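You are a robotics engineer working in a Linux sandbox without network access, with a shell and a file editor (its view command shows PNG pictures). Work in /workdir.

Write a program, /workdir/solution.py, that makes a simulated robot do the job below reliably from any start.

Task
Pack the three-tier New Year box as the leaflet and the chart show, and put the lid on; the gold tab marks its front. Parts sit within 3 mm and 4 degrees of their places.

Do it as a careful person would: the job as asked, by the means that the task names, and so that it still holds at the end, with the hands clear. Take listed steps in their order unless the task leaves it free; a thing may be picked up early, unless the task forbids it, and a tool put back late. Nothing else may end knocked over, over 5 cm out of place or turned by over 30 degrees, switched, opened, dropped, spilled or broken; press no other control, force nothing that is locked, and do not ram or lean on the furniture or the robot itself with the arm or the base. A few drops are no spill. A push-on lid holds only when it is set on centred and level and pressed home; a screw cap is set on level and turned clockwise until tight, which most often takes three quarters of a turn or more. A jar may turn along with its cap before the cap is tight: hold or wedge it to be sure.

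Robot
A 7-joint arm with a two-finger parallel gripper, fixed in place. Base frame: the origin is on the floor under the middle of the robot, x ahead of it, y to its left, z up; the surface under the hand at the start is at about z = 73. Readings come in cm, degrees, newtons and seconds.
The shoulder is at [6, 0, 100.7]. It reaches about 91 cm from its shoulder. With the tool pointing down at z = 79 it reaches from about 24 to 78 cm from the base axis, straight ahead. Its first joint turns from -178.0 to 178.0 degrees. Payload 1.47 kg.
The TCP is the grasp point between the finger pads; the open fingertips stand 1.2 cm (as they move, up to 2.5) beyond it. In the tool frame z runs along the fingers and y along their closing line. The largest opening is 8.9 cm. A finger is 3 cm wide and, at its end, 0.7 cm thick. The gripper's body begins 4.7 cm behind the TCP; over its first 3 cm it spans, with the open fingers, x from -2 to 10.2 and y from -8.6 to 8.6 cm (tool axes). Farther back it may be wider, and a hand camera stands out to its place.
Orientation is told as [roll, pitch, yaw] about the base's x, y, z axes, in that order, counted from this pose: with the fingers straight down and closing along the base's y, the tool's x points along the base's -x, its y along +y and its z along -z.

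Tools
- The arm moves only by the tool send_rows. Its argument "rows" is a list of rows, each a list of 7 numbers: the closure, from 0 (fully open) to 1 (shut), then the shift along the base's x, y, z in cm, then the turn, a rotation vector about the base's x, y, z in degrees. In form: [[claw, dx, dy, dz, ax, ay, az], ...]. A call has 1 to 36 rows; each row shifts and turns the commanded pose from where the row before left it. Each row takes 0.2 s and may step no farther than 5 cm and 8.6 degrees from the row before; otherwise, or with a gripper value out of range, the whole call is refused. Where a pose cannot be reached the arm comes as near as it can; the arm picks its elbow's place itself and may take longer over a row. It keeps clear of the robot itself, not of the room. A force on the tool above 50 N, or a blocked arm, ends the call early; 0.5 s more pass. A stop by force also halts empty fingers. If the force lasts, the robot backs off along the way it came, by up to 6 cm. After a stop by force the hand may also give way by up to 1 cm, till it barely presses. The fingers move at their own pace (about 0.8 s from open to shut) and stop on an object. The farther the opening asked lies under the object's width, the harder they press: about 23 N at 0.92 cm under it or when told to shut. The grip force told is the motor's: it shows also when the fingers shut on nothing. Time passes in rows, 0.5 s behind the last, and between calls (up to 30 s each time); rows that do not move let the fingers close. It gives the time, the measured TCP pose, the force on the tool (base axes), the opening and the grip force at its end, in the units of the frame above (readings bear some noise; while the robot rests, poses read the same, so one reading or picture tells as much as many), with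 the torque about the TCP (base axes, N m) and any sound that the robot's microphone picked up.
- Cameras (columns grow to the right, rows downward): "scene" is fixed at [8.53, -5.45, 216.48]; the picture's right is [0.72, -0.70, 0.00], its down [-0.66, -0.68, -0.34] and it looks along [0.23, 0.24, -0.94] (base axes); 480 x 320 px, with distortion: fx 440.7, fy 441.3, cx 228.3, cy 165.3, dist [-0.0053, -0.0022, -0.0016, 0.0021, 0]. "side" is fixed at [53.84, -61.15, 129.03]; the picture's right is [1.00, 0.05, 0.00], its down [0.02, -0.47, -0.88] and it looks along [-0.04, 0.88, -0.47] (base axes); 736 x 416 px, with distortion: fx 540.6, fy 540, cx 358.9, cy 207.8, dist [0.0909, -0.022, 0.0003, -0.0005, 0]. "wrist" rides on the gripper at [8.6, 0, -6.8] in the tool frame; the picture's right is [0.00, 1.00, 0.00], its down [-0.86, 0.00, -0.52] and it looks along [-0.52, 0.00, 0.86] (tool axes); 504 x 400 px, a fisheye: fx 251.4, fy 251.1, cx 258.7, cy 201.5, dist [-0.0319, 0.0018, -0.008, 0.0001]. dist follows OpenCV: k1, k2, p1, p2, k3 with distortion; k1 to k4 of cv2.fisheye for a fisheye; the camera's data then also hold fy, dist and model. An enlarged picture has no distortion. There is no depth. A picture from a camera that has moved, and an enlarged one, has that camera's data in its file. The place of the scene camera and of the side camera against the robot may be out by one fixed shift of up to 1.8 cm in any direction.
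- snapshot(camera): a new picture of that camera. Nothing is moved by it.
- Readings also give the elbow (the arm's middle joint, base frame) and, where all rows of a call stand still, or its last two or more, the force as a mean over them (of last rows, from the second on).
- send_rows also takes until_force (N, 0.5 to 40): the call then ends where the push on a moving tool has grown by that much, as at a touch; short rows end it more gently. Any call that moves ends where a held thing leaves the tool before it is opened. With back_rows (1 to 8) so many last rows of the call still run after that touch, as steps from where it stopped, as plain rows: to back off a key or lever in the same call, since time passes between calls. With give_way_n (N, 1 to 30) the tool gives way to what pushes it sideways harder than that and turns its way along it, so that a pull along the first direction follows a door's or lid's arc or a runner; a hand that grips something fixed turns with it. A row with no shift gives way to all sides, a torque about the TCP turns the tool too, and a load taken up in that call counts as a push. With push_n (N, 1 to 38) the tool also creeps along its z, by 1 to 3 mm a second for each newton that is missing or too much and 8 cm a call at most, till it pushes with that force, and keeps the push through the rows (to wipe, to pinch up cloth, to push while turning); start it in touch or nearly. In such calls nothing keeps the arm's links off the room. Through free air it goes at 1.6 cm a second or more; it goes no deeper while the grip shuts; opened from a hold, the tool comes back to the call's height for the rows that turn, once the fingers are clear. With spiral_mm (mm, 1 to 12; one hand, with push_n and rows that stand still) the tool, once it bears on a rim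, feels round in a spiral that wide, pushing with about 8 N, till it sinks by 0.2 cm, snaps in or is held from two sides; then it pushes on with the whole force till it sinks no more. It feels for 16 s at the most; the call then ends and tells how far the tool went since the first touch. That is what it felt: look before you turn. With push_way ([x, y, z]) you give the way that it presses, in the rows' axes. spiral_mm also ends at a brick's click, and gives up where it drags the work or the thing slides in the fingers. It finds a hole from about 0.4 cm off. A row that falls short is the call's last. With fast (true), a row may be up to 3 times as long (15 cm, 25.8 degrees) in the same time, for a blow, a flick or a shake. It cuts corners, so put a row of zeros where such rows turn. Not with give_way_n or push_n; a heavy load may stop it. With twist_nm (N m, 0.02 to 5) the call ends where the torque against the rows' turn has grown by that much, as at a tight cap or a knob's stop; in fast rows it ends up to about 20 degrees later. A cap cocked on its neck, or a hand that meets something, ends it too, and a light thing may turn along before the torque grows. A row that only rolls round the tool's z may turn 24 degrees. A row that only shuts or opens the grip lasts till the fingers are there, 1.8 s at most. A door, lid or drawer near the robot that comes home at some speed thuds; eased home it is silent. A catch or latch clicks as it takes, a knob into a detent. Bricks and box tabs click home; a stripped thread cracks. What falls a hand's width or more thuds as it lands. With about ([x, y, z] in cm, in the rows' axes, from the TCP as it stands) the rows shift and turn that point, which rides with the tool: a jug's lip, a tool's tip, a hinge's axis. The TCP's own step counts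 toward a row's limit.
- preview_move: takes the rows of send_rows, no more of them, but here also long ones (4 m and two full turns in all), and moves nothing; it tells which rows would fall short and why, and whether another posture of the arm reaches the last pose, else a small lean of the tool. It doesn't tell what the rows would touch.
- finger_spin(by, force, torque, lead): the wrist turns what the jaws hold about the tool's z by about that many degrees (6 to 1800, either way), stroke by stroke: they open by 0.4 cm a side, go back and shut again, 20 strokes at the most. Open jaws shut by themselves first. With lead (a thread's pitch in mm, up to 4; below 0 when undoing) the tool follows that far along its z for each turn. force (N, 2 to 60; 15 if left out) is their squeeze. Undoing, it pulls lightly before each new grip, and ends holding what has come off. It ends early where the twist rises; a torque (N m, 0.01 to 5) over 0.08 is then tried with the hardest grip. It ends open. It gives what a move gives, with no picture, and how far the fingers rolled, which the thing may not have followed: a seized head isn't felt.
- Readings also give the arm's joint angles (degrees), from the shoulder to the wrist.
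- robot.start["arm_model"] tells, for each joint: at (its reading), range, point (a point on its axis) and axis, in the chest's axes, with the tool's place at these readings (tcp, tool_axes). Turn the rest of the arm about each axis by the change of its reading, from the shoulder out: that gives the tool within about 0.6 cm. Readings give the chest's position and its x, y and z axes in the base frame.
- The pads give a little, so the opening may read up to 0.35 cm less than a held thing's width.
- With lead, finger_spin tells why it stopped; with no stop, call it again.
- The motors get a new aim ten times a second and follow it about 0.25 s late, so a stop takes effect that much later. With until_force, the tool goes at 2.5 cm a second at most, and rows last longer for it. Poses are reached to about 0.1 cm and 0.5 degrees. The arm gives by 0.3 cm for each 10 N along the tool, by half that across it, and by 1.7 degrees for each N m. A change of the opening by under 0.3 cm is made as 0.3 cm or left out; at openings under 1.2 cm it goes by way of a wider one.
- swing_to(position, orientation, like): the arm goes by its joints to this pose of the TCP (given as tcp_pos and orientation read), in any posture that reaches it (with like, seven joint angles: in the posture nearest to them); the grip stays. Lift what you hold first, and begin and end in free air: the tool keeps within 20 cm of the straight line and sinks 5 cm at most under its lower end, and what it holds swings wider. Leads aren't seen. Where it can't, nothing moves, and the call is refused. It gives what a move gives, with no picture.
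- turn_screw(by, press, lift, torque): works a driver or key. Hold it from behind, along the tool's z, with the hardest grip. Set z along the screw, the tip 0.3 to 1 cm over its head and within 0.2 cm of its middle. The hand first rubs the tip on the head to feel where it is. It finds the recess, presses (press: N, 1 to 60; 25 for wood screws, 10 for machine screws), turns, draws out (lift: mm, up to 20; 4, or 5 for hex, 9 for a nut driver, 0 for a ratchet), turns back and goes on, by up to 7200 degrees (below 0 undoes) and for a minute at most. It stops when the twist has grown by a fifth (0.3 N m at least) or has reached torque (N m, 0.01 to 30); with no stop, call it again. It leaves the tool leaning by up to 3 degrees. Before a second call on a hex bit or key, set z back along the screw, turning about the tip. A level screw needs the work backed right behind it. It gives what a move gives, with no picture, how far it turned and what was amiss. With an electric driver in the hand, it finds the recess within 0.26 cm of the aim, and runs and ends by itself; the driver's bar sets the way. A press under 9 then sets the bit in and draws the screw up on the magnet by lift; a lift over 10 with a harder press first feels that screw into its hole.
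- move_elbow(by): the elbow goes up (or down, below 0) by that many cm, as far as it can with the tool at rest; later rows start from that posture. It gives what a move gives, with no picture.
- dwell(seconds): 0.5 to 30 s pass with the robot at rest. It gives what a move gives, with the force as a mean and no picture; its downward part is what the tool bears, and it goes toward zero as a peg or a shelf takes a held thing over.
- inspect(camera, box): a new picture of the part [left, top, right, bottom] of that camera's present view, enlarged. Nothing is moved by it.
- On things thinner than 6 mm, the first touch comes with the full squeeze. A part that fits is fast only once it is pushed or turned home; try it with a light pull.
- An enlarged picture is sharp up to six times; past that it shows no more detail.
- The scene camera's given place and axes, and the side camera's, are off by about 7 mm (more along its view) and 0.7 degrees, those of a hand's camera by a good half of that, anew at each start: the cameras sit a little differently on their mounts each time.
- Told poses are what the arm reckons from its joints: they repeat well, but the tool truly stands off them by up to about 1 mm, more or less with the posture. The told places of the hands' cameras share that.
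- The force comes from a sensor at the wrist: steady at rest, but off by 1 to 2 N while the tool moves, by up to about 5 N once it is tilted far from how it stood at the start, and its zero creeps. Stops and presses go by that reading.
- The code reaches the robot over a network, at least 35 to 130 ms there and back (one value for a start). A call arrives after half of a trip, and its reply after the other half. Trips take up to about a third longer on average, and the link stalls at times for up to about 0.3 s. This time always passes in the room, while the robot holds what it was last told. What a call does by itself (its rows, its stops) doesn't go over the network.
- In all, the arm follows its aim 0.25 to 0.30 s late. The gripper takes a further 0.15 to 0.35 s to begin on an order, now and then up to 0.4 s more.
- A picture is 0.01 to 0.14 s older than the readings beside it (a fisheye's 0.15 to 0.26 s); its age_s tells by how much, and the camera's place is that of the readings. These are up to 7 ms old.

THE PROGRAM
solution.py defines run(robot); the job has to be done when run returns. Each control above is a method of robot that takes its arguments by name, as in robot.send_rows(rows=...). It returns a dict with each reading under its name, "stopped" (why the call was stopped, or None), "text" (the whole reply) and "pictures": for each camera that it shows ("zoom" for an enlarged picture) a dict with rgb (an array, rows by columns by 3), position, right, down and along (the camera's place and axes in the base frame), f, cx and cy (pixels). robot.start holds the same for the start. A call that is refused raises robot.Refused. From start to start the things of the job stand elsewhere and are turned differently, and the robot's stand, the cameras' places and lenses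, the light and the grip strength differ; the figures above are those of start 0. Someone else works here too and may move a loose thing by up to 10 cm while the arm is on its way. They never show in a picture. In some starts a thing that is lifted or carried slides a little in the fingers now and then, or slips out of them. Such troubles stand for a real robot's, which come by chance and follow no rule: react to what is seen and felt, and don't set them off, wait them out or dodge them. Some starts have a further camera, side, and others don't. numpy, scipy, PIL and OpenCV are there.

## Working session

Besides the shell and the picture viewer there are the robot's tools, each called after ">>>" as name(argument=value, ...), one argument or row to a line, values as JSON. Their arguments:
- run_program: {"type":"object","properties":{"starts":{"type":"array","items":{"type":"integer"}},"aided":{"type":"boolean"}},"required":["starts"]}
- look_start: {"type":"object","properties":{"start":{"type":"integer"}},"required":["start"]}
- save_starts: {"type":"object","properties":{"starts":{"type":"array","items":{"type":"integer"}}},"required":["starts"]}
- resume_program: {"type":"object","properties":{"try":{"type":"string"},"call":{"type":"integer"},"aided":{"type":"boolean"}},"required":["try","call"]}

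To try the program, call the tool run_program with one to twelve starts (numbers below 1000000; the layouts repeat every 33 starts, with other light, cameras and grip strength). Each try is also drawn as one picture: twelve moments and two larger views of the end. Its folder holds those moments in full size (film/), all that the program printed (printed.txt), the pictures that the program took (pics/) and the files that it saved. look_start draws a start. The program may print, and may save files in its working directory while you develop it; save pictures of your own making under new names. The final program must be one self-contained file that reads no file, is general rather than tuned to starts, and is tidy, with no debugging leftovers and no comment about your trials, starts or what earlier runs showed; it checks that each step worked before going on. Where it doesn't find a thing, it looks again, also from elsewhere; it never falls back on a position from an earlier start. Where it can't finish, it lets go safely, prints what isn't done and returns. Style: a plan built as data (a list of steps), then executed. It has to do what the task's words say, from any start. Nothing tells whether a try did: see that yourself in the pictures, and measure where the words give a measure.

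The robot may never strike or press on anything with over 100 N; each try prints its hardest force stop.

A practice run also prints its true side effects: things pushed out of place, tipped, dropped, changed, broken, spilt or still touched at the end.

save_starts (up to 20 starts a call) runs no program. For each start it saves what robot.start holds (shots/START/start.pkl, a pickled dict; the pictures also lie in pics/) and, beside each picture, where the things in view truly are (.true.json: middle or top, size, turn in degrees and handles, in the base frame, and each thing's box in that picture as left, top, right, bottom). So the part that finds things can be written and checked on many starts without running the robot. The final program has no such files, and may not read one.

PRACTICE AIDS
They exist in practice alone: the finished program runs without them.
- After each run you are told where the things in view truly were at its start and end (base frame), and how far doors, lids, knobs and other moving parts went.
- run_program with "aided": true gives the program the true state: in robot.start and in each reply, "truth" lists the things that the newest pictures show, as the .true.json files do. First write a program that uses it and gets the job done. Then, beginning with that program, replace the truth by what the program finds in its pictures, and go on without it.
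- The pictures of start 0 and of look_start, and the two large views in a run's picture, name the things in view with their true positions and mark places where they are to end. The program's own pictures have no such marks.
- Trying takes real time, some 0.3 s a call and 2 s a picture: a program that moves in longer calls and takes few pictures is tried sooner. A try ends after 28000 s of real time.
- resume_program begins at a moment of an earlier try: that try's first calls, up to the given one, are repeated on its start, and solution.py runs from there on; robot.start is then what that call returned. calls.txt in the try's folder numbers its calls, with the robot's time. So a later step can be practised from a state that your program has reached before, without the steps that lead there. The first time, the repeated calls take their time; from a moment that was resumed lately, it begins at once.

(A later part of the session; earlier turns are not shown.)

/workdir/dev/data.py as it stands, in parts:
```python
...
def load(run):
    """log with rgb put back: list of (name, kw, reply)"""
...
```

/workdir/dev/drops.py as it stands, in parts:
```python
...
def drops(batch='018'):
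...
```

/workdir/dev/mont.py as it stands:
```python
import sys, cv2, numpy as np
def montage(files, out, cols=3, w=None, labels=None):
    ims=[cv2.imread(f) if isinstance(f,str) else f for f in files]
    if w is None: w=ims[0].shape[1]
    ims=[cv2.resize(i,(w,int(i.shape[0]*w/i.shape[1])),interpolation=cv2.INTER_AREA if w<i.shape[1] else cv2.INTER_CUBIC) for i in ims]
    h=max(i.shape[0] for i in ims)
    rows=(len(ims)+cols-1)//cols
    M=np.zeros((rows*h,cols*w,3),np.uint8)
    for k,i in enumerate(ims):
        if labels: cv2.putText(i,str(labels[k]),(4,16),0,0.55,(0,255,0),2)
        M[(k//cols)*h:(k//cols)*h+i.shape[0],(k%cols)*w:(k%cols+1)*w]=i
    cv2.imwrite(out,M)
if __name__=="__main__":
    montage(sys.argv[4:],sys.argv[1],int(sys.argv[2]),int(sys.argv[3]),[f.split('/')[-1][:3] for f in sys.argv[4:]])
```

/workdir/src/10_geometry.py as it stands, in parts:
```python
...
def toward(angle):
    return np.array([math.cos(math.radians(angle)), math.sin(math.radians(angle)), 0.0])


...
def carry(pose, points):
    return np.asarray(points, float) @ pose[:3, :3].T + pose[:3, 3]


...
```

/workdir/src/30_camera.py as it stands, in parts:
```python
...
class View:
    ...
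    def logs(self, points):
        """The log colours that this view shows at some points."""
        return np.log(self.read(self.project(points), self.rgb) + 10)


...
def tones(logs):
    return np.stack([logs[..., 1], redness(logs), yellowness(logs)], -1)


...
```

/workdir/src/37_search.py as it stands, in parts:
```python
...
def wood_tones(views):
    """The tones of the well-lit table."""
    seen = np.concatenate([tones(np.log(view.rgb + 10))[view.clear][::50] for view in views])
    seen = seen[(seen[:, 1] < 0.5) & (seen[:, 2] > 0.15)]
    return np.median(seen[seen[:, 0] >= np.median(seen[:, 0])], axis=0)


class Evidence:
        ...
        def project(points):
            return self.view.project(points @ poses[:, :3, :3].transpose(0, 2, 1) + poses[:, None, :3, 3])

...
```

```bash
cd /workdir; cat src/60_hand.py src/70_finder.py
```

```text
# ---------------------------------------------------------------- moving about

CUP_TOP = TABLE + 4.7


def hump(heights, slope=3.5):
    """Heights along a way, no lower than the given ones or their neighbours, that rise once and fall once."""
    heights = ndimage.maximum_filter1d(heights, 3)
    heights = np.minimum(np.maximum.accumulate(heights), np.maximum.accumulate(heights[::-1])[::-1])
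    steps = np.arange(len(heights))
    return (heights - slope * np.abs(steps - steps[:, None])).max(1)


class Hand:
    """Takes the hand, and what it holds, about the scene."""

    def __init__(self, robot, scene):
        self.robot, self.scene = robot, scene
        self.arm = Arm(robot)
        self.camera = Camera(robot, self.arm)
        self.held = self.in_hand = None

    @property
    def pose(self):
        return self.arm.pose

    def body(self, hand):
        """The corners of the hand and of what it holds, at a hand pose."""
        points = hand_corners(hand, self.arm.gap)
        return np.r_[points, self.held.hull(pose=hand @ self.in_hand)] if self.held else points

    def follow(self, poses, **options):
        """Goes through the poses and keeps track of the held part. Tells whether it got through unstopped."""
        through = self.arm.follow(poses, **options)
        if self.held:
            self.held.pose = self.pose @ self.in_hand
            if abs(self.arm.gap - self.held.width) > 0.25:
                part, self.held = self.held, None
                raise Dropped(f"the {part.name} slipped out of the fingers")
        return through

    def go(self, poses):
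        if not self.follow(poses):
            raise Stuck(f"the arm {self.arm.stopped}")
        if np.linalg.norm(self.pose[:3, 3] - poses[-1][:3, 3]) > 0.6:
            raise Stuck("the arm fell short of its goal")

    def slide(self, goal, pace=1.5):
        self.go(self.arm.line(goal, pace))

    def rise(self, by, pace=1.0):
        self.follow(self.arm.line(within_reach(shifted(self.pose, UP * by)), pace))

    def lower(self, goal, pace, force):
        """Comes straight down on a goal until it is there or feels something. Tells how high over it it stopped."""
        start = raised(goal, self.pose[2, 3])
        self.follow([start] + self.arm.line(goal, pace, start), until_force=force)
        return self.pose[2, 3] - goal[2, 3]

    def feel(self, goal, pace):
        """Goes gently to a goal. Tells whether it felt nothing on the way."""
        return self.follow(self.arm.line(goal, pace), until_force=2.5)

    def settle(self, goal, leeway, taps=8):
        """Lowers the held part to a goal, tapping round it if it stops short. Tells whether it got there."""
        for tap in range(taps):
            aim = shifted(goal, toward(137.5 * tap) * 0.045 * math.sqrt(tap) - UP * 0.5)
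            if self.lower(aim, self.held.pace, 3.0) - 0.5 < leeway:
                return True
            self.rise(0.5, 0.5)
        return False

    def safe_heights(self, poses):
        """The height at which the hand passes over everything, for each of some poses. A load is carried low."""
        points = skin(hand_blocks(self.arm.gap), 2.0)
        if self.held:
            points = np.r_[points, carry(self.in_hand, skin(self.held.blocks, 2.0))]
        floor = CUP_TOP if self.held else self.scene.height() + 1.3
        depths = self.scene.depth(np.array([carry(pose, points) for pose in poses]), self.held, floor)
        return np.array([pose[2, 3] for pose in poses]) + depths.max(1) + 1.2

    def lift_clear(self):
        self.follow(self.arm.line(within_reach(raised(self.pose, self.safe_heights([self.pose])[0])), 2.0))

    def travel(self, goal):
        """Up, across and down to a hand pose."""
        if apart(goal[:3, 3], self.pose[:3, 3]) < 1.0 and angle_between(goal, self.pose) < 3:
            return self.slide(goal)
        if not self.held and abs(self.arm.joints[2]) > 45:
            self.square_up()
        path = [self.pose] + self.arm.arc(goal, 3.0 if self.held else 4.0)
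        if self.held:
            path = [shifted(pose, UP * (min(self.pose[2, 3], goal[2, 3]) - pose[2, 3])) for pose in path]
        heights = hump(self.safe_heights(path))
        heights[[0, -1]] = np.maximum(heights[[0, -1]], (self.pose[2, 3], goal[2, 3]))
        path = [self.off_papers(within_reach(raised(pose, height))) for pose, height in zip(path, heights)]
        self.go(self.arm.line(path[0], 2.0) + path[1:] + self.arm.line(goal, 2.0, path[-1]))

    def off_papers(self, hand):
        depth = self.scene.in_papers(self.body(hand))
        return shifted(hand, -self.scene.papers[0][0] * (1, 1, 0) * depth) if depth else hand

    def square_up(self):
        self.lift_clear()
        try:
            self.arm.square_up()
        except self.robot.Refused:
            pass

    def look(self, pose, points=None):
        """A picture from a hand pose, enlarged round the points if there are any."""
        try:
            self.travel(pose)
        except Stuck:
            if self.held:
                raise
            self.square_up()
            self.travel(pose)
        return self.camera.wide() if points is None else self.camera.close(points)

    def take(self, part, grip):
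        """Picks a part up, after a last look from straight over the grip."""
        self.arm.set_opening(grip.opening)
        lookout = self.scene.lookout(part, part.pose @ grip.hand, grip.opening, 5)
        pose, support = part.refine(self.look(lookout, part.hull(1.2)))
        if support < part.sure:
            raise NotThere(f"the {part.name} is not where it was")
        part.pose, goal = pose, pose @ grip.hand
        if apart(goal[:3, 3], self.pose[:3, 3]) > 0.5:
            self.slide(within_reach(raised(goal, self.pose[2, 3])))
        if self.lower(goal, 0.35, 4.0) > 0.5:
            self.scene.blocked.append(goal)
            raise Trouble(f"the fingers met something beside the {part.name}")
        self.arm.move_fingers(part.width - 0.7)
        if abs(self.arm.gap - part.width) > 0.25:
            raise Trouble(f"the fingers did not get hold of the {part.name}")
        self.held, self.in_hand = part, np.linalg.inv(self.pose) @ pose
        self.in_hand[1, 3] -= (self.in_hand @ grip.hand)[1, 3]
        self.rise(4.5, 0.75)

    def holding(self, pose):
        """The hand pose that puts the held part at a pose."""
        return pose @ np.linalg.inv(self.in_hand)

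    def see_held(self, view):
        """Measures how the held part sits in the fingers."""
        part = self.held
        pose, support = fit(part, [view], part.pose, part.play)
        if support > 0.45:
            part.pose, self.in_hand = pose, np.linalg.inv(view.hand) @ pose

    def let_go(self, opening, height):
        """Opens and draws the fingertips up to a height."""
        self.held = None
        self.arm.move_fingers(opening)
        self.rise(max(1.0, height - self.body(self.pose)[:, 2].min()))
# ---------------------------------------------------------------- finding the parts


class Finder:
    """Looks for the parts and enters them in the scene."""

    def __init__(self, hand):
        self.hand, self.scene = hand, hand.scene
        self.views, self.surveys = [], 0

    def survey(self):
        """Pictures of the whole table, from other places each time."""
        shift = (0, 9, -7)[self.surveys % 3]
        places = [(angle, 63) for angle in np.linspace(-45, 90, 7)] + [(angle, 41) for angle in np.linspace(90, -45, 6)]
        self.views = [self.hand.look(overlook(angle + shift, radius)) for angle, radius in places]
        self.surveys += 1
        return self.views

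    def candidates(self, kind, views, count):
        """The likeliest poses of a kind of part, away from the parts that are known."""
        eyes = np.array([view.eye for view in views])
        middle = (eyes.min(0) + eyes.max(0)) / 2
        sheet = Sheet(frame((*middle[:2], kind.level)), np.ptp(eyes, axis=0).max() / 2 + 36, 0.25)
        allowed = np.any([sheet.distance_from(eye) < 32 for eye in eyes], axis=0) & (sheet.distance_from(SHOULDER) > 18)
        breadth = np.abs(kind("").hull(pose=frame())[:, :2]).min()
        for part in self.scene.others(None):
            allowed &= part.distance_to(sheet.points) > 0.7 * breadth
        layers = kind.layers(sheet.laid_out(views), sheet.cell)
        return [pose for _, pose in sheet.best_places(layers, kind.stencil, kind.yaws, allowed, count, 1.7 * breadth)]

    def checked(self, kind, guesses):
        """Those of the guesses that a close look bears out, each as a part with the picture of it."""
        for guess in guesses:
            part = kind("", guess)
            view = self.hand.look(over(part.position), part.hull(1.5))
            part.pose, support = part.measure([view])
            if support >= kind.sure and all(other.distance_to(part.position) > 1 for other in self.scene.others(None)):
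                yield part, view

    def find_box(self):
        """Finds the footed tier and its front, and calibrates the camera on it."""
        for _ in range(4):
            views, tiers = self.survey(), []
            for guess in self.candidates(Tier, views, 3):
                nearest = sorted(views, key=lambda view: apart(view.eye, guess[:3, 3]))[:3]
                tiers.append(fit(Tier(""), nearest, shifted(guess, UP * 0.4), (1, 1, 1.5, 0, 0, 5), (1.0, 0.6, 0.3, 0.2)))
            pose, _ = max(tiers, key=lambda tier: (tier[1] > 0.4, tier[0][2, 3]))
            box = BottomTier("bottom tier", frame((*pose[:2, 3], BottomTier.level), yaw=yaw_of(pose)))
            views = [self.hand.look(pose, box.hull(1.5)) for pose in self.poses_round(box)]
            if calibrate(self.hand.camera, box, views) > 0.75 and box.face_front(views) > 0.3:
                self.scene.parts[box.name] = box
                self.scene.packed.append(box)
                return
            self.hand.camera.error = np.zeros(6)
        raise Trouble("the bottom tier with its gold tab was not found")

    @staticmethod
    def poses_round(box):
        """For each side of the box, a hand pose over its middle and one that shows that side's foot."""
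        angle, poses = azimuth(box.position), []
        for roll in sorted(wrap(angle - yaw_of(box.pose) - side) for side in (0, 90, 180, 270)):
            heading = angle - np.clip(roll, -135, 135)
            outside = box.position + toward(angle - roll) * 13.5 - toward(heading) * 8.65
            poses += [hand_at(box.position + UP * 7, heading), hand_at(outside + UP * 15, heading)]
        return [within_reach(pose) for pose in poses]

    def find(self, parts, near=None):
        """Finds some parts, first round a place if one is given, then all over the table."""
        for part in parts:
            part.pose = None
        for attempt in range(4):
            views = self.survey() if attempt else self.views if near is None else [self.hand.look(over(near))]
            for kind in (Tier, Lid, Rack, Tray, Cup):
                missing = [part for part in parts if type(part) is kind and part.pose is None]
                if missing and kind is Cup:
                    self.find_cups(missing, views)
                elif missing:
                    for part, (found, _) in zip(missing, self.checked(kind, self.candidates(kind, views, len(missing) + 2))):
                        part.pose = found.pose
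            if all(part.pose is not None for part in parts):
                return
        raise Trouble("not found: " + ", ".join(part.name for part in parts if part.pose is None))

    def views_round(self, position):
        """Pictures of a place and of what is near it, from three sides."""
        angle, radius = azimuth(position), apart(position, SHOULDER)
        points = corners((*(position[:2] - 10), TABLE), (*(position[:2] + 10), TABLE + 8))
        swing = math.degrees(12 / radius)
        self.hand.arm.set_opening(WIDEST)
        return [self.hand.look(overlook(angle + side * swing, radius + out), points) for side, out in ((-1, -2), (0, -15), (1, -2))]

    def find_cups(self, missing, views):
        """Looks at likely places until the missing cups are among those seen. Others seen there have been moved."""
        loose = [part for part in self.scene.parts.values() if isinstance(part, Cup) and part not in self.scene.packed]
        poses, costs, pairs = [], [], []
        for cup, view in self.checked(Cup, self.candidates(Cup, views, len(missing) + 8)):
            if any(apart(cup.position, pose[:3, 3]) < 3 for pose in poses):
                continue
            unlike = cup.unlikeness(view)
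            poses.append(cup.pose)
            costs.append([min(unlike[part.name], 1.0) for part in loose])
            pairs = [(loose[column], poses[row], costs[row][column]) for row, column in zip(*linear_sum_assignment(costs))]
            if all(any(part is found and cost < 0.55 for found, _, cost in pairs) for part in missing):
                break
        for part, pose, cost in pairs:
            if cost < (0.75 if part in missing else 0.4):
                part.pose = pose

    def spare_places(self, part):
        """Level, empty places for a part, well within reach and among the other parts, so that they are on the table."""
        sheet = Sheet(frame((*SHOULDER[:2], TABLE + 0.5)), 72, 0.25)
        spread = np.concatenate([other.hull() for other in self.scene.others(None)] + self.scene.spread)
        inside = np.zeros(sheet.points.shape[:2], np.uint8)
        cv2.fillConvexPoly(inside, cv2.convexHull(np.int32((spread[:, :2] - sheet.points[0, 0, :2]) / sheet.cell)), 1)
        half = np.abs(part.hull(pose=frame())).max(0)[:2]
        radius = sheet.distance_from(SHOULDER)
        allowed = (cv2.distanceTransform(inside, cv2.DIST_L2, 3) * sheet.cell > half.max()) & (radius > 34) & (radius < 62)
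        taken = np.any([other.distance_to(sheet.points) < 1.5 for other in self.scene.others(None)], axis=0)
        busy = np.maximum(slopes(sheet.laid_out(self.views), sheet.cell, 0.3)[0], taken)

        def footprint(x, y):
            return [-mean_over(np.hypot(np.maximum(abs(x) - half[0], 0), np.maximum(abs(y) - half[1], 0)) < 1.5)]

        places = sheet.best_places([busy], footprint, part.yaws, allowed, 15, 3.0)
        return [(-score, shifted(pose, UP * (TABLE - pose[2, 3] - part.hull(pose=frame())[:, 2].min()))) for score, pose in places]
```

```bash
cd /workdir; cat src/80_packer.py src/90_plan.py; cat dev/build.sh dev/debug.py dev/harness.py dev/inject.py dev/collect.py
```

```text
# ---------------------------------------------------------------- packing

FULL_HEIGHT = BottomTier.level + 2 * Tier.seat


class Packer:
    """Carries out the steps of the plan."""

    def __init__(self, robot):
        self.scene = Scene()
        self.hand = Hand(robot, self.scene)
        self.finder = Finder(self.hand)
        self.source = None

    def find_parts(self):
        self.hand.square_up()
        self.finder.find_box()
        rack = Rack("rack")
        parts = [Tier("middle tier"), Tier("top tier"), Lid("lid"), rack, Tray("prawn tray")] + [Cup(food) for food in Cup.foods]
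        self.scene.parts.update({part.name: part for part in parts})
        self.finder.find(parts)
        self.scene.parts.update({part.name: part for part in rack.dividers()})
        self.scene.spread = [part.hull() for part in parts]
        self.scene.place_papers(yaw_of(rack.pose) + 90)

    def clear_round_box(self):
        """Brings out what would be out of the hand's reach beside the grown box."""
        for part in self.scene.others(None):
            if part.rough_grips and part not in self.scene.packed and not self.handy(part, part.pose):
                self.keep_trying(part, self.make_handy)

    def pack(self, name, x=0.0, y=0.0, yaw=0.0):
        part = self.scene.parts[name]
        places = [frame((x, y, part.seat), yaw=yaw + extra) for extra in range(0, 360, max(part.period, 90))]
        self.keep_trying(part, self.put_in, places)
        self.scene.packed.append(part)

    def keep_trying(self, part, action, *details):
        troubles = []
        while len(troubles) < 10 and all(troubles.count(trouble) < 4 for trouble in troubles):
            try:
                return action(part, *details)
            except Trouble as trouble:
                print(f"{part.name}: {trouble}")
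                troubles.append(str(trouble))
                self.recover(part, trouble)
        raise Trouble(troubles[-1])

    def recover(self, part, trouble):
        """Frees the hand after a trouble, and finds the part again if it is lost."""
        self.free_hand()
        if isinstance(trouble, NotThere):
            old = part.position
            self.finder.find([part], old)
            if apart(part.position, old) < 1.0:
                part.sure *= 0.75

    def free_hand(self):
        hand = self.hand
        if hand.held:
            self.set_down(self.source)
        else:
            hand.let_go(hand.arm.gap + 0.6, self.scene.height() + 1.0)

    def handy(self, part, pose):
        """Whether a part at a pose stands level and can be gripped for packing, even once the box has grown."""
        return tilt_of(pose) < part.aslant and bool(self.scene.ways_to_grip(part, part.grips, self.scene.obstacles(part, FULL_HEIGHT), pose))

    def examine(self, part):
        """Measures a small part's height and lean from two sides."""
        obstacles = self.scene.obstacles(part)
        ways = self.scene.ways_to_grip(part, part.grips, obstacles) or self.scene.ways_to_grip(part, part.rough_grips, obstacles)
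        if not ways:
            raise NotThere(f"there is no room to grip the {part.name}")
        _, grip, stance = ways[0]
        heading = heading_and_lean(stance @ grip.hand)[0]
        sides = [within_reach(hand_at(part.position + UP * up, heading + yaw), 0.9) for up in (12, 17, 22) for yaw in (90, -90)]
        side = min(sides, key=lambda hand: self.scene.cost(hand, grip.opening, obstacles) + 0.3 * hand[2, 3])
        self.hand.arm.set_opening(grip.opening)
        views = [self.hand.look(hand, part.hull(1.5)) for hand in (side, within_reach(shifted(stance @ grip.hand, UP * 7)))]
        pose, support = part.measure(views)
        if support < 0.8 * part.sure:
            raise NotThere(f"the {part.name} is not where it was")
        part.pose = pose if tilt_of(pose) > part.aslant else frame(pose[:3, 3], yaw=yaw_of(pose))

    def take(self, part, grip, stance):
        part.pose = self.source = stance
        self.hand.take(part, grip)

    def set_down(self, pose):
        """Stands the held part at a place on the table or on the board."""
        hand, part = self.hand, self.hand.held
        goal = hand.holding(pose)
        hand.travel(within_reach(shifted(goal, UP * 4.5)))
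        if not hand.settle(goal, 0.7 if isinstance(part, Divider) else 2.2):
            hand.lower(goal, 0.2, 3.0)
        hand.let_go(part.width + 1.2, part.hull()[:, 2].max() + 1.0)
        if isinstance(part, Divider):
            part.pose = pose

    def make_handy(self, part):
        """Brings a part that is far off, aslant or hemmed in to a spare place."""
        self.examine(part)
        if self.handy(part, part.pose):
            return
        obstacles = self.scene.obstacles(part)
        ways = self.scene.ways_to_grip(part, part.rough_grips, obstacles)
        if not ways:
            raise Trouble(f"there is no room to grip the {part.name}")
        _, grip, stance = ways[0]
        options = [(30 * busy + cost, pose) for busy, place in self.finder.spare_places(part) if self.handy(part, place)
                   for cost, _, pose in self.scene.ways_to_grip(part, [grip], obstacles, place)[:1]]
        if not options:
            raise Trouble(f"there is no spare place for the {part.name}")
        self.take(part, grip, stance)
        self.set_down(min(options, key=lambda option: option[0])[1])

    def put_in(self, part, places):
        """Takes a part to its place in the top tier; places holds the poses there that are as good as each other."""
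        scene, tier = self.scene, self.scene.top_tier
        if part.rough_grips:
            self.examine(part)
            if tilt_of(part.pose) > part.aslant or not scene.ways_to_grip(part, part.grips, scene.obstacles(part)):
                self.make_handy(part)
                self.examine(part)
        options = []
        for cost, grip, stance in scene.ways_to_grip(part, part.grips, scene.obstacles(part))[:12]:
            hands = [(tier.pose @ place @ part.slant @ grip.hand, place) for place in places]
            options += [(cost + scene.cost(hand, part.parting, np.zeros((0, 3))), grip, stance, place) for hand, place in hands]
        cost, grip, stance, place = min(options, key=lambda option: option[0], default=(math.inf,) * 4)
        if cost == math.inf:
            raise Trouble(f"there is no way to grip the {part.name}")
        self.take(part, grip, stance)
        self.insert(part, place)
        self.verify(part, place)

    def goal(self, place):
        """The hand pose in which the held part is at its place."""
        return self.hand.holding(self.scene.top_tier.pose @ place @ self.hand.held.slant)

    def hovering(self, place):
        goal = self.goal(place)
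        return shifted(goal, UP * (self.scene.top_tier.position[2] + 1.2 - self.hand.body(goal)[:, 2].min()))

    def see_box(self, view):
        """Measures the top tier anew. Tells whether it is about where it was."""
        tier = self.scene.top_tier
        level = BottomTier.level + Tier.seat * (sum(isinstance(part, Tier) for part in self.scene.packed) - 1)
        pose, support = fit(tier, [view], frame((*tier.position[:2], level), yaw=yaw_of(tier.pose)), (0.4, 0.4, 0, 0, 0, 2))
        if support > 0.5:
            self.scene.move_box(pose)
        return support > 0.5

    def aim(self, part, place):
        """Hovers over the box and measures it and the held part in one picture. Tells whether the box was there."""
        view = self.hand.look(backed(self.hovering(place), part.aside))
        if part.play:
            self.hand.see_held(view)
        return self.see_box(view.without(part.hull(0.15)))

    def seek_box(self):
        """Finds the box again after it has been shifted, looking past what the hand holds."""
        tier, hand, views = self.scene.top_tier, self.hand, []
        for roll in (-70, 70, 0):
            heading = azimuth(tier.position) - roll
            view = hand.look(within_reach(hand_at(tier.position + UP * 16, heading)))
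            views.append(view.without(hand.held.hull(0.3)) if hand.held else view)
        guess = tier.matched(views, tier.pose, 12, range(-42, 43, 3))[1]
        pose, support = fit(tier, views, guess, (0.6, 0.6, 0, 0, 0, 4))
        if support < 0.5:
            raise Trouble("the box is not where it was")
        self.scene.move_box(pose)

    def lead_in(self, divider, place):
        """A divider fits so closely that one end goes in first and feels for the wall. Tells whether it got past the rim."""
        hand = self.hand

        def tipped(x, up=4.15, pitch=7):
            return self.goal(place @ divider.tipped(x, up, pitch))

        hand.slide(tipped(-0.35, 6.1), 1.0)
        if not hand.feel(tipped(-0.35), 0.2) or hand.feel(tipped(0.45), 0.04):
            return False
        hand.in_hand = hand.in_hand @ frame((self.ahead(hand.pose, tipped(0.0), place), 0, 0))
        return hand.feel(tipped(0.04, pitch=0), 0.15)

    def ahead(self, hand, other, place):
        """How far one hand pose lies behind another, along the x axis of a place."""
        return (other[:3, 3] - hand[:3, 3]) @ (self.scene.top_tier.pose @ place)[:3, 0]

    def insert(self, part, place):
        hand = self.hand
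        for attempt in range(4):
            if not self.aim(part, place):
                self.seek_box()
                continue
            led_in = self.lead_in(part, place) if isinstance(part, Divider) else hand.follow(hand.arm.line(self.hovering(place), 1.0))
            if led_in and hand.settle(self.goal(place), part.leeway, 6):
                break
            hand.slide(raised(hand.pose, self.hovering(place)[2, 3]), 0.5)
        else:
            raise Trouble(f"the {part.name} does not go in")
        if part.press:
            hand.lower(shifted(hand.pose, -UP * 0.8), 0.1, part.press)
        hand.let_go(part.parting, max(self.scene.top_tier.position[2], part.hull()[:, 2].max()) + 1.0)

    def verify(self, part, place):
        """Checks by eye that a part sits at its place."""
        hand, tier = self.hand, self.scene.top_tier
        part.pose = tier.pose @ place
        heading = heading_and_lean(hand.pose)[0]
        height = max(tier.position[2], part.position[2]) + 9
        view = hand.look(within_reach(hand_at((*(part.position - 3 * toward(heading))[:2], height), heading)))
        if not part.aside:
            self.see_box(view)
            part.pose = tier.pose @ place
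            view = hand.camera.close(part.hull(1.2))
        pose, support = part.refine(view)
        off = np.linalg.inv(tier.pose @ place) @ pose
        print(f"{part.name}: off {np.round(off[:3, 3], 2)} turn {np.round(turn_of(off[:3, :3]), 1)} support {support:.2f}")
        part.pose = turned(pose, -yaw_of(place)) if isinstance(part, Tier) else pose
        if support < part.sure or (np.abs(off[:3, 3]) > part.tolerance).any():
            print("   FLAW")
# ---------------------------------------------------------------- the plan

# Places are in the box as seen from the gold tab: x to the right, y to the back.
LEFT, RIGHT, FRONT, BACK = -3.73, 3.73, -3.73, 3.73
DIAGONAL = 45

PLAN = [
    ("find the parts", Packer.find_parts, ()),
    ("bottom tier: divider from left to right", Packer.pack, ("first lower divider", 0, 0, 0)),
    ("bottom tier: divider from front to back", Packer.pack, ("first crossing divider", 0, 0, 90)),
    ("bottom tier: taro", Packer.pack, ("taro", LEFT, BACK, DIAGONAL)),
    ("bottom tier: carrot", Packer.pack, ("carrot", RIGHT, BACK, DIAGONAL)),
    ("bottom tier: lotus root", Packer.pack, ("lotus root", LEFT, FRONT, DIAGONAL)),
    ("bottom tier: kelp roll", Packer.pack, ("kelp roll", RIGHT, FRONT, DIAGONAL)),
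    ("make room round the box", Packer.clear_round_box, ()),
    ("middle tier on", Packer.pack, ("middle tier",)),
    ("middle tier: divider from left to right", Packer.pack, ("second lower divider", 0, 0, 0)),
    ("middle tier: divider from front to back", Packer.pack, ("second crossing divider", 0, 0, 90)),
    ("middle tier: black beans", Packer.pack, ("black bean", LEFT, BACK, DIAGONAL)),
    ("middle tier: chestnuts", Packer.pack, ("chestnut", RIGHT, BACK, DIAGONAL)),
    ("middle tier: green beans", Packer.pack, ("green bean", LEFT, FRONT, DIAGONAL)),
    ("middle tier: salmon roe", Packer.pack, ("salmon roe", RIGHT, FRONT, DIAGONAL)),
    ("top tier on", Packer.pack, ("top tier",)),
    ("top tier: divider from left to right", Packer.pack, ("third lower divider", 0, 0, 0)),
    ("top tier: short divider in the front half", Packer.pack, ("short divider", 0, -3.2, -90)),
    ("top tier: prawns", Packer.pack, ("prawn tray", 0, BACK, 0)),
    ("top tier: fish cake", Packer.pack, ("fish cake", LEFT, FRONT, DIAGONAL)),
    ("top tier: egg roll", Packer.pack, ("egg roll", RIGHT, FRONT, DIAGONAL)),
    ("lid on", Packer.pack, ("lid",)),
]


def run(robot):
    packer = Packer(robot)
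    for index, (title, action, details) in enumerate(PLAN):
        try:
            action(packer, *details)
        except Trouble as trouble:
            print(f"Stopped: {trouble}. Not done: " + "; ".join(title for title, _, _ in PLAN[index:]))
            break
        print("done:", title)
    packer.free_hand()
#!/bin/bash
# usage: build.sh [extra files]; always appends the harness
cd /workdir; (for f in src/*.py "$@"; do cat $f; echo; echo; done; cat dev/harness.py) > solution.py; python3 -m py_compile solution.py
# ---- development prints
np.set_printoptions(precision=2, suppress=True, linewidth=200)
_fit0 = fit
_DBG = []
def _call(): return len(_REC.log) - 1 if _REC else -1
def _wrap(cls, name):
    f = cls.__dict__[name]
    def g(self, *a, **k):
        old = self.pose.copy(); pose, sup = r = f(self, *a, **k); d = np.linalg.inv(old) @ pose
        print(f"   [{_call()}] {name} {type(self).__name__} {self.name}: at {pose[:3,3]} yaw {yaw_of(pose):.1f} tilt {tilt_of(pose):.1f} d {d[:3,3]} sup {sup:.2f}")
        _REC.log[-1][2].setdefault("dbg", []).append((name, type(self).__name__, self.name, old, pose, sup))
        return r
    setattr(cls, name, g)
for _c in (Part, Rack, Cup, Tray):
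    for _n in ("measure", "refine"):
        if _n in _c.__dict__: _wrap(_c, _n)
def fit(part, views, guess, freedom, *a):
    pose, sup = _fit0(part, views, guess, freedom, *a)
    import sys as _s; who = _s._getframe(1).f_code.co_name
    if who in ("see_held", "see_box"):
        d = np.linalg.inv(guess) @ pose
        print(f"   [{_call()}] {who} {part.name}: at {pose[:3,3]} yaw {yaw_of(pose):.2f} d {d[:3,3]} {turn_of(d[:3,:3])} sup {sup:.2f}")
        _REC.log[-1][2].setdefault("dbg", []).append((who, type(part).__name__, part.name, guess, pose, sup))
    return pose, sup
_cal0 = calibrate
def calibrate(camera, part, views):
    s = _cal0(camera, part, views); print(f"   [{_call()}] calibrate {s:.2f} {camera.error} {part.position} {yaw_of(part.pose):.1f}")
    _REC.log[-1][2]["camera_error"] = camera.error.copy(); return s
_lower0 = Hand.lower
def _lower(self, goal, pace, force):
    r = _lower0(self, goal, pace, force); d = np.linalg.inv(goal) @ self.pose
    print(f"   [{_call()}] lower f{force}: {r:.2f} over; side {d[:2,3]} {turn_of(d[:3,:3])} F {_REC.log[-1][2]['contact_force']} roll {polar(goal)[3]:.0f} {'STOP' if self.arm.stopped else ''}")
    return r
Hand.lower = _lower
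_unl0 = Cup.unlikeness
def _unl(self, view):
    u = _unl0(self, view); print("      ", [(k, round(v, 2)) for k, v in sorted(u.items(), key=lambda e: e[1])[:2]]); return u
Cup.unlikeness = _unl
_feel0 = Hand.feel
def _feel(self, goal, pace):
    r = _feel0(self, goal, pace); d = np.linalg.inv(goal) @ self.pose
    if not r or pace < 0.1: print(f"   [{_call()}] feel {pace}: {'free' if r else 'STOP'} {d[:3,3]} {turn_of(d[:3,:3])} F {_REC.log[-1][2]['contact_force']}")
    return r
Hand.feel = _feel


# ======================= development harness =======================
import pickle as _pickle, time as _time, traceback as _tb
class _Rec:
    def __init__(s, robot):
        s._r = robot; s.Refused = robot.Refused; s.start = robot.start; s.log = []; s._add("start", {}, robot.start)
    def _add(s, name, kw, r):
        r = dict(r); r["pictures"] = {k: {a: b for a, b in v.items() if a != "rgb"} for k, v in (r.get("pictures") or {}).items()}
        s.log.append((name, kw, r))
    def __getattr__(s, name):
        f = getattr(s._r, name)
        def call(**kw):
            try: r = f(**kw)
            except s.Refused as e:
                s.log.append((name, kw, {"refused": str(e)})); print(f"   [{len(s.log)-1}] {name} REFUSED {e}"); raise
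            s._add(name, kw, r)
            if r.get("stopped") and "as was asked" not in r["stopped"]: print(f"   [{len(s.log)-1}] {name} stopped: {r['stopped']} at {r.get('tcp_pos')} F {r.get('contact_force')} M {r.get('moment')}")
            for k in r:
                if 'sound' in k or 'heard' in k: print(f"   [{len(s.log)-1}] {k}: {r[k]}")
            return r
        return call
_run = run
_REC = None
def run(robot):
    global _REC
    _REC = rec = _Rec(robot); t = _time.time()
    try: _run(rec)
    except BaseException:
        _tb.print_exc(); raise
    finally:
        _pickle.dump(rec.log, open("log.pkl", "wb")); print("real time %.0f s, cpu %.0f s, %d calls" % (_time.time() - t, _time.process_time(), len(rec.log)))
        print("\n" * 2500)
# ---- fault injection (practice only)
import random as _random
_RATE = {"Cup": 0.45, "Divider": 0.45, "Tier": 0.0, "Lid": 1.0, "Tray": 1.0}
_rng = None
_seen = {}
def _kind(part): return "Divider" if isinstance(part, Divider) else type(part).__name__
_travel0, _go0 = Hand.travel, Hand.go
_in_travel = [False]
def _travel(self, goal):
    _in_travel[0] = True
    try: return _travel0(self, goal)
    finally: _in_travel[0] = False
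def _go(self, poses):
    global _rng
    if _rng is None: _rng = _random.Random(int(1000 * abs(self.robot.start["tcp_pos"][0] + 7 * self.robot.start["tcp_pos"][1])) + int(self.robot.start["pictures"]["wrist"]["rgb"].sum()))
    part = self.held
    if part and _in_travel[0] and len(poses) > 5 and not _seen.get(part.name):
        _seen[part.name] = 1
        if _rng.random() < _RATE[_kind(part)]:
            cut = _rng.randrange(1, len(poses)); rows = []; last = self.arm.aim
            for k, pose in enumerate(poses[:cut + 5]):
                step = np.r_[pose[:3, 3] - last[:3, 3], turn_of(pose[:3, :3] @ last[:3, :3].T)]
                n = max(1, math.ceil(np.linalg.norm(step[:3]) / 4.9), math.ceil(np.linalg.norm(step[3:]) / 8.5))
                claw = self.arm.claw if k < cut else max(0.0, 1 - (part.width + 1.0) / WIDEST)
                rows += [[claw] + [float(v) for v in step / n]] * n; last = pose
            if len(rows) > 34: self.arm.read(self.robot.send_rows(rows=rows[:-34])); rows = rows[-34:]
            rows += [[claw] + [0.0] * 6] * 2
            self.arm.read(self.robot.send_rows(rows=rows)); self.arm.claw = claw
            part.pose = self.pose @ self.in_hand; self.held = None
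            print(f"   [{_call()}] INJECT {part.name} at {cut}/{len(poses)} {(poses[cut] @ self.in_hand)[:3, 3]}")
            _REC.log[-1][2]["injected"] = part.name
            raise Dropped(f"the {part.name} slipped out of the fingers")
    return _go0(self, poses)
Hand.travel, Hand.go = _travel, _go
# ---- drop pictures (practice only)
_recover0 = Packer.recover
class _Skip(Exception): pass
def _recover(self, part, trouble):
    if not isinstance(trouble, Dropped): return _recover0(self, part, trouble)
    at = part.pose.copy(); self.free_hand()
    _REC.log[-1][2]["drop"] = dict(name=part.name, kind=type(part).__name__, pose=at, source=self.source, parts={p.name: (type(p).__name__, p.pose.copy()) for p in self.scene.others(part)}, packed=[p.name for p in self.scene.packed])
    back = (self.source[:3, 3] - at[:3, 3]) * (1, 1, 0); mid = at[:3, 3] + back * min(1, 4 / np.linalg.norm(back))
    self.finder.views_round(mid)
    key = "divider" if isinstance(part, Divider) else "lacquer tier" if isinstance(part, Tier) else part.name.split()[0]
    t = [x for x in _REC.log[-1][2].get("truth") or [] if key in x["name"] and apart(x["centre"], mid) < 16]
    print(f"   [{_call()}] DROP {part.name} hand at {at[:3, 3]} yaw {yaw_of(at):.0f} ->", [(x["centre"], x["yaw"], x["tilt"]) for x in t])
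    if isinstance(part, (Tier, Lid)):
        part.pose = frame(mid); self.finder.find([part], mid); return
    part.pose = None; raise _Skip
Packer.recover = _recover
_pack0 = Packer.pack
def _pack(self, name, *a):
    if self.scene.parts[name].pose is None: return
    try: _pack0(self, name, *a)
    except _Skip: pass
    except Trouble as e:
        print("GAVE UP", name, e); self.free_hand()
        if name.endswith("tier"): raise
_clear0 = Packer.clear_round_box
def _clear(self):
    try: _clear0(self)
    except _Skip: pass
PLAN = [(t, _pack if a is Packer.pack else _clear if a is _clear0 else a, d) for t, a, d in PLAN]
```

```bash
cd /workdir; cat dev/t40.py; cat dev/drops.py; cat dev/ed.py; cat dev/show.py; cat dev/trace.py; ls; ls tries | tail -30
```

```text
from drops import *
import time
cv2.setNumThreads(1)
KIND={k.__name__:k for k in (Tier,BottomTier,Lid,Rack,Tray,Cup,Divider,CrossDivider,ShortDivider)}
def scene_of(d):
    sc=Scene(); sc.parts={n:KIND[k](n,p) for n,(k,p) in d['parts'].items()}; return sc
ring=lambda r,z,step=15:[toward(a)*r+UP*z for a in range(0,360,step)]
def shape_of(d):
    if d['kind']=='Cup':
        food,wall=np.reshape(Cup.foods[d['name']],(2,3))
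        spots=[(toward(a)*2.2+UP*z,toward(a)*0.5,wall) for z in (-0.4,-1.8) for a in range(0,360,45)]+[(p,-UP,wall) for p in ring(1.2,-2.6,90)]
        spots+=[(toward(a)*1.0+UP*0.5,UP+0.3*toward(a),food) for a in range(0,360,60)]
        return Shape(ring(2.3,0)+ring(2.3,-1.95)+ring(1.85,-2.65),spots,(1.0,0.35,0.45))
    k=KIND[d['kind']]
    return Shape(corners(*k.blocks[0]),[((x*k.half,0,z),(0,s,0),(-0.1,-0.03,-0.06)) for x in (-0.9,-0.3,0.3,0.9) for z in (-0.6,-3) for s in (1,-1)],(1.3,0.14,0.25))
ST={'Cup':[(0,0,0),(90,0,0),(135,0,0),(180,0,0)],'Divider':[(0,0,0),(90,0,0),(90,0,0),(90,0,0)]}
def sample(w,kind,sc,middle,reach,n,random):
    st=turn(np.array(ST['Cup' if kind=='Cup' else 'Divider'],float))
    poses=np.tile(np.eye(4),(n,1,1))
    tilt=random.normal(0,18,(n,3))*(random.random((n,1))<0.6)
    poses[:,:3,:3]=turn(tilt)@turn(UP*random.uniform(0,360,(n,1)))@st[random.integers(len(st),size=n)]
    mid=w.points.mean(0); spots=middle+random.normal(0,reach/2,(n,3))
    top=np.max([np.where(p.distance_to(spots)<5,p.hull()[:,2].max(),TABLE+1) for p in sc.others(None)],axis=0)
    low=((w.points[::3]-mid)@poses[:,2,:3].T).min(0)
    spots[:,2]=TABLE+(top-TABLE)*random.uniform(-0.3,1,n).clip(0)-low
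    poses[:,:3,3]=spots-poses[:,:3,:3]@mid
    return poses
if __name__=='__main__':
    D=[d for d in drops() if sys.argv[1] in d['kind']]; D=D[int(sys.argv[2])::2]; out=[]
    for d in D:
        if d['run']=='37' and d['call']==147: continue
        t0=time.time(); random=np.random.default_rng(1); sc=scene_of(d); w=shape_of(d); views=d['views']
        at=d['pose']; back=(d['source'][:3,3]-at[:3,3])*(1,1,0); mid=at[:3,3]+back*min(1,4/np.linalg.norm(back))
        poses=sample(w,d['kind'],sc,mid,12,200000,random)
        for p in sc.others(None):
            if isinstance(p,Cup if d['kind']=='Cup' else Divider): views=[v.without(p.hull(0.1 if 'Div' in d['kind'] else -0.3)) for v in views]
        g,score=likeliest(w,views,poses,random)
        P,sup=fit(w,d['views'],g,(0.3,0.3,0.3,4,4,4),(0.15,0.1))
        key='divider' if 'Div' in d['kind'] else d['name'].split()[0]
        T=[x for x in d['truth'] if key in x['name']]
        c=lambda P: carry(P,KIND[d['kind']]('').hull(pose=frame()).mean(0))
        t=min(T,key=lambda x:np.linalg.norm(x['centre']-c(P)),default=None)
        print(d['run'],d['call'],'%.0fs'%(time.time()-t0),np.round(c(P),1),'tilt %.0f'%np.degrees(np.arccos(P[2,2])),'sup %.2f score %.2f'%(sup,score),t and (np.round(c(P)-t['centre'],1),t['tilt']),flush=True)
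        v=d['views'][1]; im=bgr(v.rgb).copy()
        for q in v.project(carry(P,w.edges(carry(np.linalg.inv(P),v.eye))[0].points)): cv2.circle(im,tuple(np.int32(q)),1,(0,255,0),-1)
        s=150 if 'Cup' in d['kind'] else 320
        im=cv2.resize(cv2.getRectSubPix(im,(s,s),tuple(map(float,v.project(c(P))))),(200,200)); cv2.putText(im,f"{d['run']}:{d['call']}",(2,12),0,0.45,(255,0,0),1); out.append(im)
    pickle.dump(out,open(f'/tmp/t40_{sys.argv[2]}.pkl','wb'))
from off import *
def drops(batch='018'):
    out=[]
    for run in sorted(glob.glob(f'/workdir/runs/{batch}*')):
        L=pickle.load(open(f'{run}/log.pkl','rb'))
        ks=[k for k,e in enumerate(L) if 'drop' in e[2]]
        want={}
        for k in ks: want[k]=[j for j in range(k+1,min(k+14,len(L))) if L[j][0]=='inspect'][:3]
        V,L=views_of(run,set(sum(want.values(),[]))); V={v.call:v for v in V}
        err=[e[2]['camera_error'] for e in L if 'camera_error' in e[2]][-1]
        for k in ks:
            vs=[V[j] for j in want[k]]
            if len(vs)<3: continue
            vs[0].camera.error=err
            out.append(dict(L[k][2]['drop'],run=run.split('_start')[1],call=k,views=vs,truth=L[want[k][-1]][2].get('truth') or []))
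    return out
if __name__=='__main__':
    D=drops(); print(len(D)); 
    import collections; print(collections.Counter(d['kind'] for d in D))
    sel=[d for d in D if 'Divider' in d['kind']]
    def sheet(sel,name,cols=6,w=300):
        ims=[]
        for d in sel:
            v=d['views'][1]; im=cv2.resize(bgr(v.rgb),(w,w),interpolation=cv2.INTER_AREA); cv2.putText(im,f"{d['run']}:{d['call']}",(4,14),0,0.5,(255,0,0),1); ims.append(im)
        while len(ims)%cols: ims.append(ims[0]*0)
        cv2.imwrite(name,np.vstack([np.hstack(ims[i:i+cols]) for i in range(0,len(ims),cols)]))
    print(sel[0]['views'][0].rgb.shape)
    sheet(sel,'/workdir/view/m.png',5,340); sheet([d for d in D if 'Divider' not in d['kind']],'/workdir/view/m2.png',7,260)
def sub(f, a, b):
    f='/workdir/src/'+f
    s=open(f).read(); assert s.count(a)>=1, (f,a); open(f,'w').write(s.replace(a,b,1))
import sys; from data import *; from mont import montage
run=glob.glob(f'/workdir/runs/{sys.argv[1]}*')[0]; L=load(run); cols=int(sys.argv[2]); w=int(sys.argv[3])
ks=[]
for a in sys.argv[4:]:
    if '-' in a: lo,hi=map(int,a.split('-')); ks+=list(range(lo,min(hi+1,len(L))))
    else: ks.append(int(a))
ks=[k for k in ks if L[k][0] in('snapshot','inspect')]
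montage([list(L[k][2]['pictures'].values())[0]['file'] for k in ks],'/workdir/view/m.png',cols,w,ks)
import sys; from data import *
run=glob.glob(f'/workdir/runs/{sys.argv[1]}')[0]; L=load(run); key=sys.argv[4] if len(sys.argv)>4 else None
for k in range(int(sys.argv[2]),min(len(L),int(sys.argv[3])+1)):
    n,kw,r=L[k]; t=[(x['centre'],x['yaw'],x['tilt']) for x in r.get('truth') or [] if key and key in x['name']]
    if 'tcp_pos' in r: print(k,n,len(kw.get('rows',[])),'t',r['time'],r['tcp_pos'],r['orientation'],'gap',r['finger_gap'],'F',r['contact_force'],'M',r['moment'],'g',r['grasp_force'],(r['stopped'] or '')[8:48],t or '')
    else: print(k,n,t)
__pycache__
dev
pics
runs
shots
solution.py
src
src_old
src_old2
src_old3
src_old4
start0
viewls: cannot access 'tries': No such file or directory
```

```bash
cd /workdir; cat dev/slips.py dev/off.py dev/data.py; ls runs | sed 's/_start.*//' | sort | uniq -c | tail -25; du -sh runs; df -h . | tail -1
```

```text
import sys,glob; from data import *
for run in sorted(sum((glob.glob(f'/workdir/runs/{b}*') for b in sys.argv[1:]),[])):
    try: L=pickle.load(open(f'{run}/log.pkl','rb'))
    except Exception: continue
    for k,(n,kw,r) in enumerate(L):
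        s=r.get('stopped') or ''
        if 'left' in s or 'slip' in s or 'leaves' in s or 'lost' in s:
            j=k
            while j>0 and not (L[j][0]=='send_rows' and len(L[j][1]['rows'])==1 and L[j][2].get('grasp_force',0)>5): j-=1
            g=L[j][2]
            print(run.split('/')[-1],k,'calls since grip',k-j,'gap',g['finger_gap'],'dt %.1f'%(r['time']-g['time']),'moved',np.round(np.subtract(r['tcp_pos'],g['tcp_pos']),1),s[:22],'of',len(kw['rows']))
"""offline helpers: exec the sources, build Views from logs"""
import sys, glob, types
sys.path.insert(0, '/workdir/dev')
from data import *
from mont import montage
for f in sorted(glob.glob('/workdir/src/*.py')): exec(compile(open(f).read(), f, 'exec'))
class FakeRobot:
    def __init__(s, run, L):
        s.start = dict(L[0][2]); s.start['pictures'] = {k: dict(v, rgb=cv2.imread(f'{run}/pics/000_{k}.png')[..., ::-1].copy()) for k, v in s.start['pictures'].items()}
def views_of(run, which=None):
    L = load(run); rb = FakeRobot(run, L); arm = Arm(rb); cam = Camera(rb, arm); out = []
    for k, (name, kw, r) in enumerate(L):
        if 'tcp_pos' in r and name != 'start': arm.read(r)
        if name in ('snapshot', 'inspect') and 'pictures' in r and (which is None or k in which):
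            v = View(with_rgb(list(r['pictures'].values())[0]), arm.pose, arm.gap, cam); v.call = k; out.append(v)
    return out, L
def bgr(a): return np.ascontiguousarray(np.clip(a, 0, 255).astype(np.uint8)[..., ::-1]) if a.ndim == 3 else cv2.cvtColor(np.clip(a, 0, 255).astype(np.uint8), cv2.COLOR_GRAY2BGR)
def tagged(s, batch='014'):
    """views of a collection run, with the camera calibrated"""
    run=f'/workdir/runs/{batch}_start{s}'; V,L=views_of(run); cam=V[0].camera
    for v in V: v.tag=L[v.call][2].get('tag'); v.truth=L[v.call][2].get('truth') or []
    C=[v for v in V if v.tag=='calib']; C=C[1:] if s==10 else C
    t=[x for x in C[-1].truth if 'footed' in x['name']][0]
    bot=Tier('b',frame(np.r_[t['centre'][:2],80]-toward(t['yaw']-90)*0.4,yaw=t['yaw']))
    f=f'{run}/calib.pkl'
    if os.path.exists(f): cam.error,bot.pose=pickle.load(open(f,'rb'))
    else: calibrate(cam,bot,C); pickle.dump((cam.error,bot.pose),open(f,'wb'))
    return V,L,bot
S12=[0,2,4,5,7,8,10,13,14,17,20,22]
import glob, pickle, cv2, numpy as np, json, os
def load(run):
    """log with rgb put back: list of (name, kw, reply)"""
    L = pickle.load(open(f'{run}/log.pkl', 'rb'))
    files = sorted((f for f in glob.glob(f'{run}/pics/*.png') if not os.path.basename(f).startswith('000_')), key=lambda f: int(os.path.basename(f).split('_')[0]))
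    k = 0
    for name, kw, r in L:
        if name in ('snapshot', 'inspect') and 'pictures' in r:
            for p in r['pictures'].values():
                p['file'] = files[k]; k += 1
    return L
def with_rgb(p):
    p = dict(p); p['rgb'] = cv2.imread(p['file'])[..., ::-1].copy(); return p
def survey_run(s): return glob.glob(f'/workdir/runs/01[12]_start{s}')[0]
def things(L):
    out = {}
    for name, kw, r in L:
        t = r.get('truth')
        if not t: continue
        for x in (t if isinstance(t, list) else t.get('things', [])):
            out[(x['name'], tuple(np.round(x['centre'], 0)))] = x
    return list(out.values())
      1 002
      1 003
      1 005
      1 006
      1 007
      1 008
      1 009
      1 010
     12 011
     11 012
      2 013
     12 014
      2 015
     12 016
     12 017
      8 018
      8 019
      1 020
3.3G	runs
/dev/vda        252G  5.7G   76G   7% /
```

```bash
cd /workdir/dev; python3 slips.py 019 2>&1 | tail -30; python3 slips.py 015 016 017 2>&1 | tail -50
```

```text
019_start33 590 calls since grip 2 gap 4.52 dt 3.8 moved [-0.2  0.9 13.1] stopped in row 5: the  of 16
019_start38 174 calls since grip 1 gap 4.64 dt 1.6 moved [-0.1 -0.1  4.5] stopped in row 6: the  of 7
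019_start51 252 calls since grip 1 gap 0.48 dt 1.5 moved [-0.1  0.   4.1] stopped in row 6: the  of 7
019_start52 223 calls since grip 1 gap 4.56 dt 2.3 moved [0.  0.  4.5] stopped in row 7: the  of 7
019_start52 281 calls since grip 1 gap 0.41 dt 1.7 moved [ 0.1 -0.   4.4] stopped in row 6: the  of 7
016_start14 204 calls since grip 2 gap 4.52 dt 3.8 moved [1.2 9.9 8.5] stopped in row 6: the  of 15
016_start14 403 calls since grip 2 gap 0.41 dt 6.8 moved [ 18.  -29.9  18.9] stopped in row 21: the of 27
016_start4 406 calls since grip 2 gap 0.39 dt 6.7 moved [ 15.3 -35.4  11.3] stopped in row 21: the of 21
017_start34 351 calls since grip 1 gap 4.6 dt 1.5 moved [-0.   0.1  3.9] stopped in row 6: the  of 7
017_start39 372 calls since grip 1 gap 4.55 dt 1.4 moved [-0.   0.   3.4] stopped in row 5: the  of 7
017_start4 185 calls since grip 2 gap 4.53 dt 4.0 moved [ 9.  10.7  9.5] stopped in row 8: the  of 19
017_start45 476 calls since grip 1 gap 4.6 dt 1.7 moved [-0.   0.   4.5] stopped in row 7: the  of 7
017_start48 195 calls since grip 2 gap 0.47 dt 3.6 moved [ 2.8 -5.4  9.5] stopped in row 6: the  of 13
017_start49 118 calls since grip 1 gap 4.6 dt 1.4 moved [-0.   0.   3.3] stopped in row 5: the  of 7
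```

```bash
cd /workdir; grep -h -B1 "FLAW" runs/01[6789]*/printed.txt | grep -v FLAW | grep -v '^--' | sort | cut -c1-110 | head -70; grep -h " support " runs/01[6789]*/printed.txt | wc -l; python3 - <<'E'
import pickle
L=pickle.load(open('/workdir/runs/019_start33/log.pkl','rb'))
for j in L[0][2]['arm_model']['joints'] if 'joints' in L[0][2]['arm_model'] else []: print(j)
print({k:v for k,v in L[0][2]['arm_model'].items() if k!='joints'})
E
```

```text
green bean: off [ 0.07  0.63 -0.1 ] turn [0. 0. 0.] support 0.62
lid: off [-0.14  0.01  0.3 ] turn [ 1.4 -0.3 -0.1] support 0.89
top tier: off [-0.    0.06  0.42] turn [-0.5 -1.6  0.2] support 1.00
515
{'at': [87.13, -24.56, 1.52, 129.32, 0.66, 75.24, -91.67], 'range': [[-175.0, 175.0], [-116.0, 118.0], [-175.0, 175.0], [-3.0, 181.0], [-175.0, 175.0], [-95.0, 178.0], [-175.0, 175.0]], 'point': [[6.0, 0.0, 0.0], [6.0, 0.0, 0.0], [5.39, -12.16, 26.65], [5.49, -7.39, 28.83], [6.42, 27.69, 27.6], [6.42, 27.69, 27.6], [6.64, 35.29, 17.9]], 'axis': [[0.0, 0.0, 1.0], [-0.9987, 0.0501, 0.0], [-0.0208, -0.4152, 0.9095], [-0.9996, 0.0261, -0.011], [0.028, 0.9666, -0.2548], [-0.9996, 0.029, 0.0001], [-0.0001, 0.0, -1.0]], 'slides': [False, False, False, False, False, False, False], 'tcp': [6.64, 35.29, 2.92], 'tool_axes': [[-1.0, -0.0002, 0.0001], [-0.0002, 1.0, 0.0], [-0.0001, 0.0, -1.0]]}
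```

```bash
cd /workdir/dev; cat > t42.py <<'E'
from t40 import *
D=drops()
acc={}
def add(name,v,wood,pose,p,n):
    P=carry(pose,p); N=pose[:3,:3]@np.array(n,float); r=(v.eye-P)/np.linalg.norm(v.eye-P)
    px=v.project(P)
    if r@N<0.25 or px.min()<3 or px.max()>v.rgb.shape[0]-3 or not v.clear[int(px[1]),int(px[0])]: return
    acc.setdefault(name,[]).append(tones(v.logs(P[None,None]))[0,0]-wood)
for d in D:
    wood=wood_tones(d['views'])
    for n,(k,pose) in d['parts'].items():
        if n in d['packed']: continue
        for v in d['views']:
            for a in (0,90,180,270):
                o=toward(a); s=toward(a+90)
                if k=='Tier':
                    add('tier floor',v,wood,pose,o*3+s*3-UP*4.9,UP); add('tier out',v,wood,pose,o*7.8+s*4-UP*3,o); add('tier in',v,wood,pose,o*7.3+s*3-UP*2,-o)
                if k=='Lid':
                    add('lid dark',v,wood,pose,o*5.5+s*5.5,UP); add('lid gold',v,wood,pose,o*1.6+s*1.6,UP)
            if k=='Tray':
                for s in (1,-1):
                    add('prawn',v,wood,pose,np.array([s*-3,s*0.9,1.3]),UP); add('tray side',v,wood,pose,np.array([2,s*2.3,-1.0]),(0,s,0));add('tray floor',v,wood,pose,np.array([s*5.3,s*1.6,0]),UP)
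for k,a in acc.items(): print(k,len(a),np.round(np.median(a,0),2),np.round(np.subtract(*np.percentile(a,[84,16],0))/2,2))
print([(d['run'],d['call'],d['kind']) for d in D if d['kind'] in('Lid','Tray','Tier')])
ims=[cv2.resize(bgr(d['views'][1].rgb),(300,300)) for d in D if d['kind'] in('Lid','Tray','Tier')]
while len(ims)%5: ims.append(ims[0]*0)
cv2.imwrite('/workdir/view/m.png',np.vstack([np.hstack(ims[i:i+5]) for i in range(0,len(ims),5)]))
E
python3 t42.py
```

```text
tier floor 231 [-1.12  0.84 -0.07] [0.45 0.36 0.1 ]
tier in 35 [-1.79  1.36 -0.03] [0.29 0.08 0.11]
tier out 39 [-0.64  0.22  0.62] [0.28 0.06 0.2 ]
lid dark 45 [-1.17 -0.08 -0.23] [0.45 0.07 0.08]
lid gold 36 [-0.27  0.09  0.48] [0.3  0.08 0.11]
prawn 10 [-0.33  0.4   0.08] [0.25 0.2  0.14]
tray side 4 [-0.63  0.06  0.13] [0.04 0.02 0.02]
tray floor 10 [ 0.15 -0.06 -0.09] [0.12 0.04 0.09]
[('41', 691, 'Tray'), ('41', 724, 'Lid'), ('43', 485, 'Tray'), ('43', 539, 'Lid'), ('47', 1000, 'Tier'), ('50', 226, 'Tray'), ('50', 1019, 'Lid'), ('53', 229, 'Tray'), ('53', 512, 'Lid'), ('53', 529, 'Lid'), ('55', 1900, 'Tray'), ('55', 1952, 'Lid'), ('55', 2409, 'Lid')]
```

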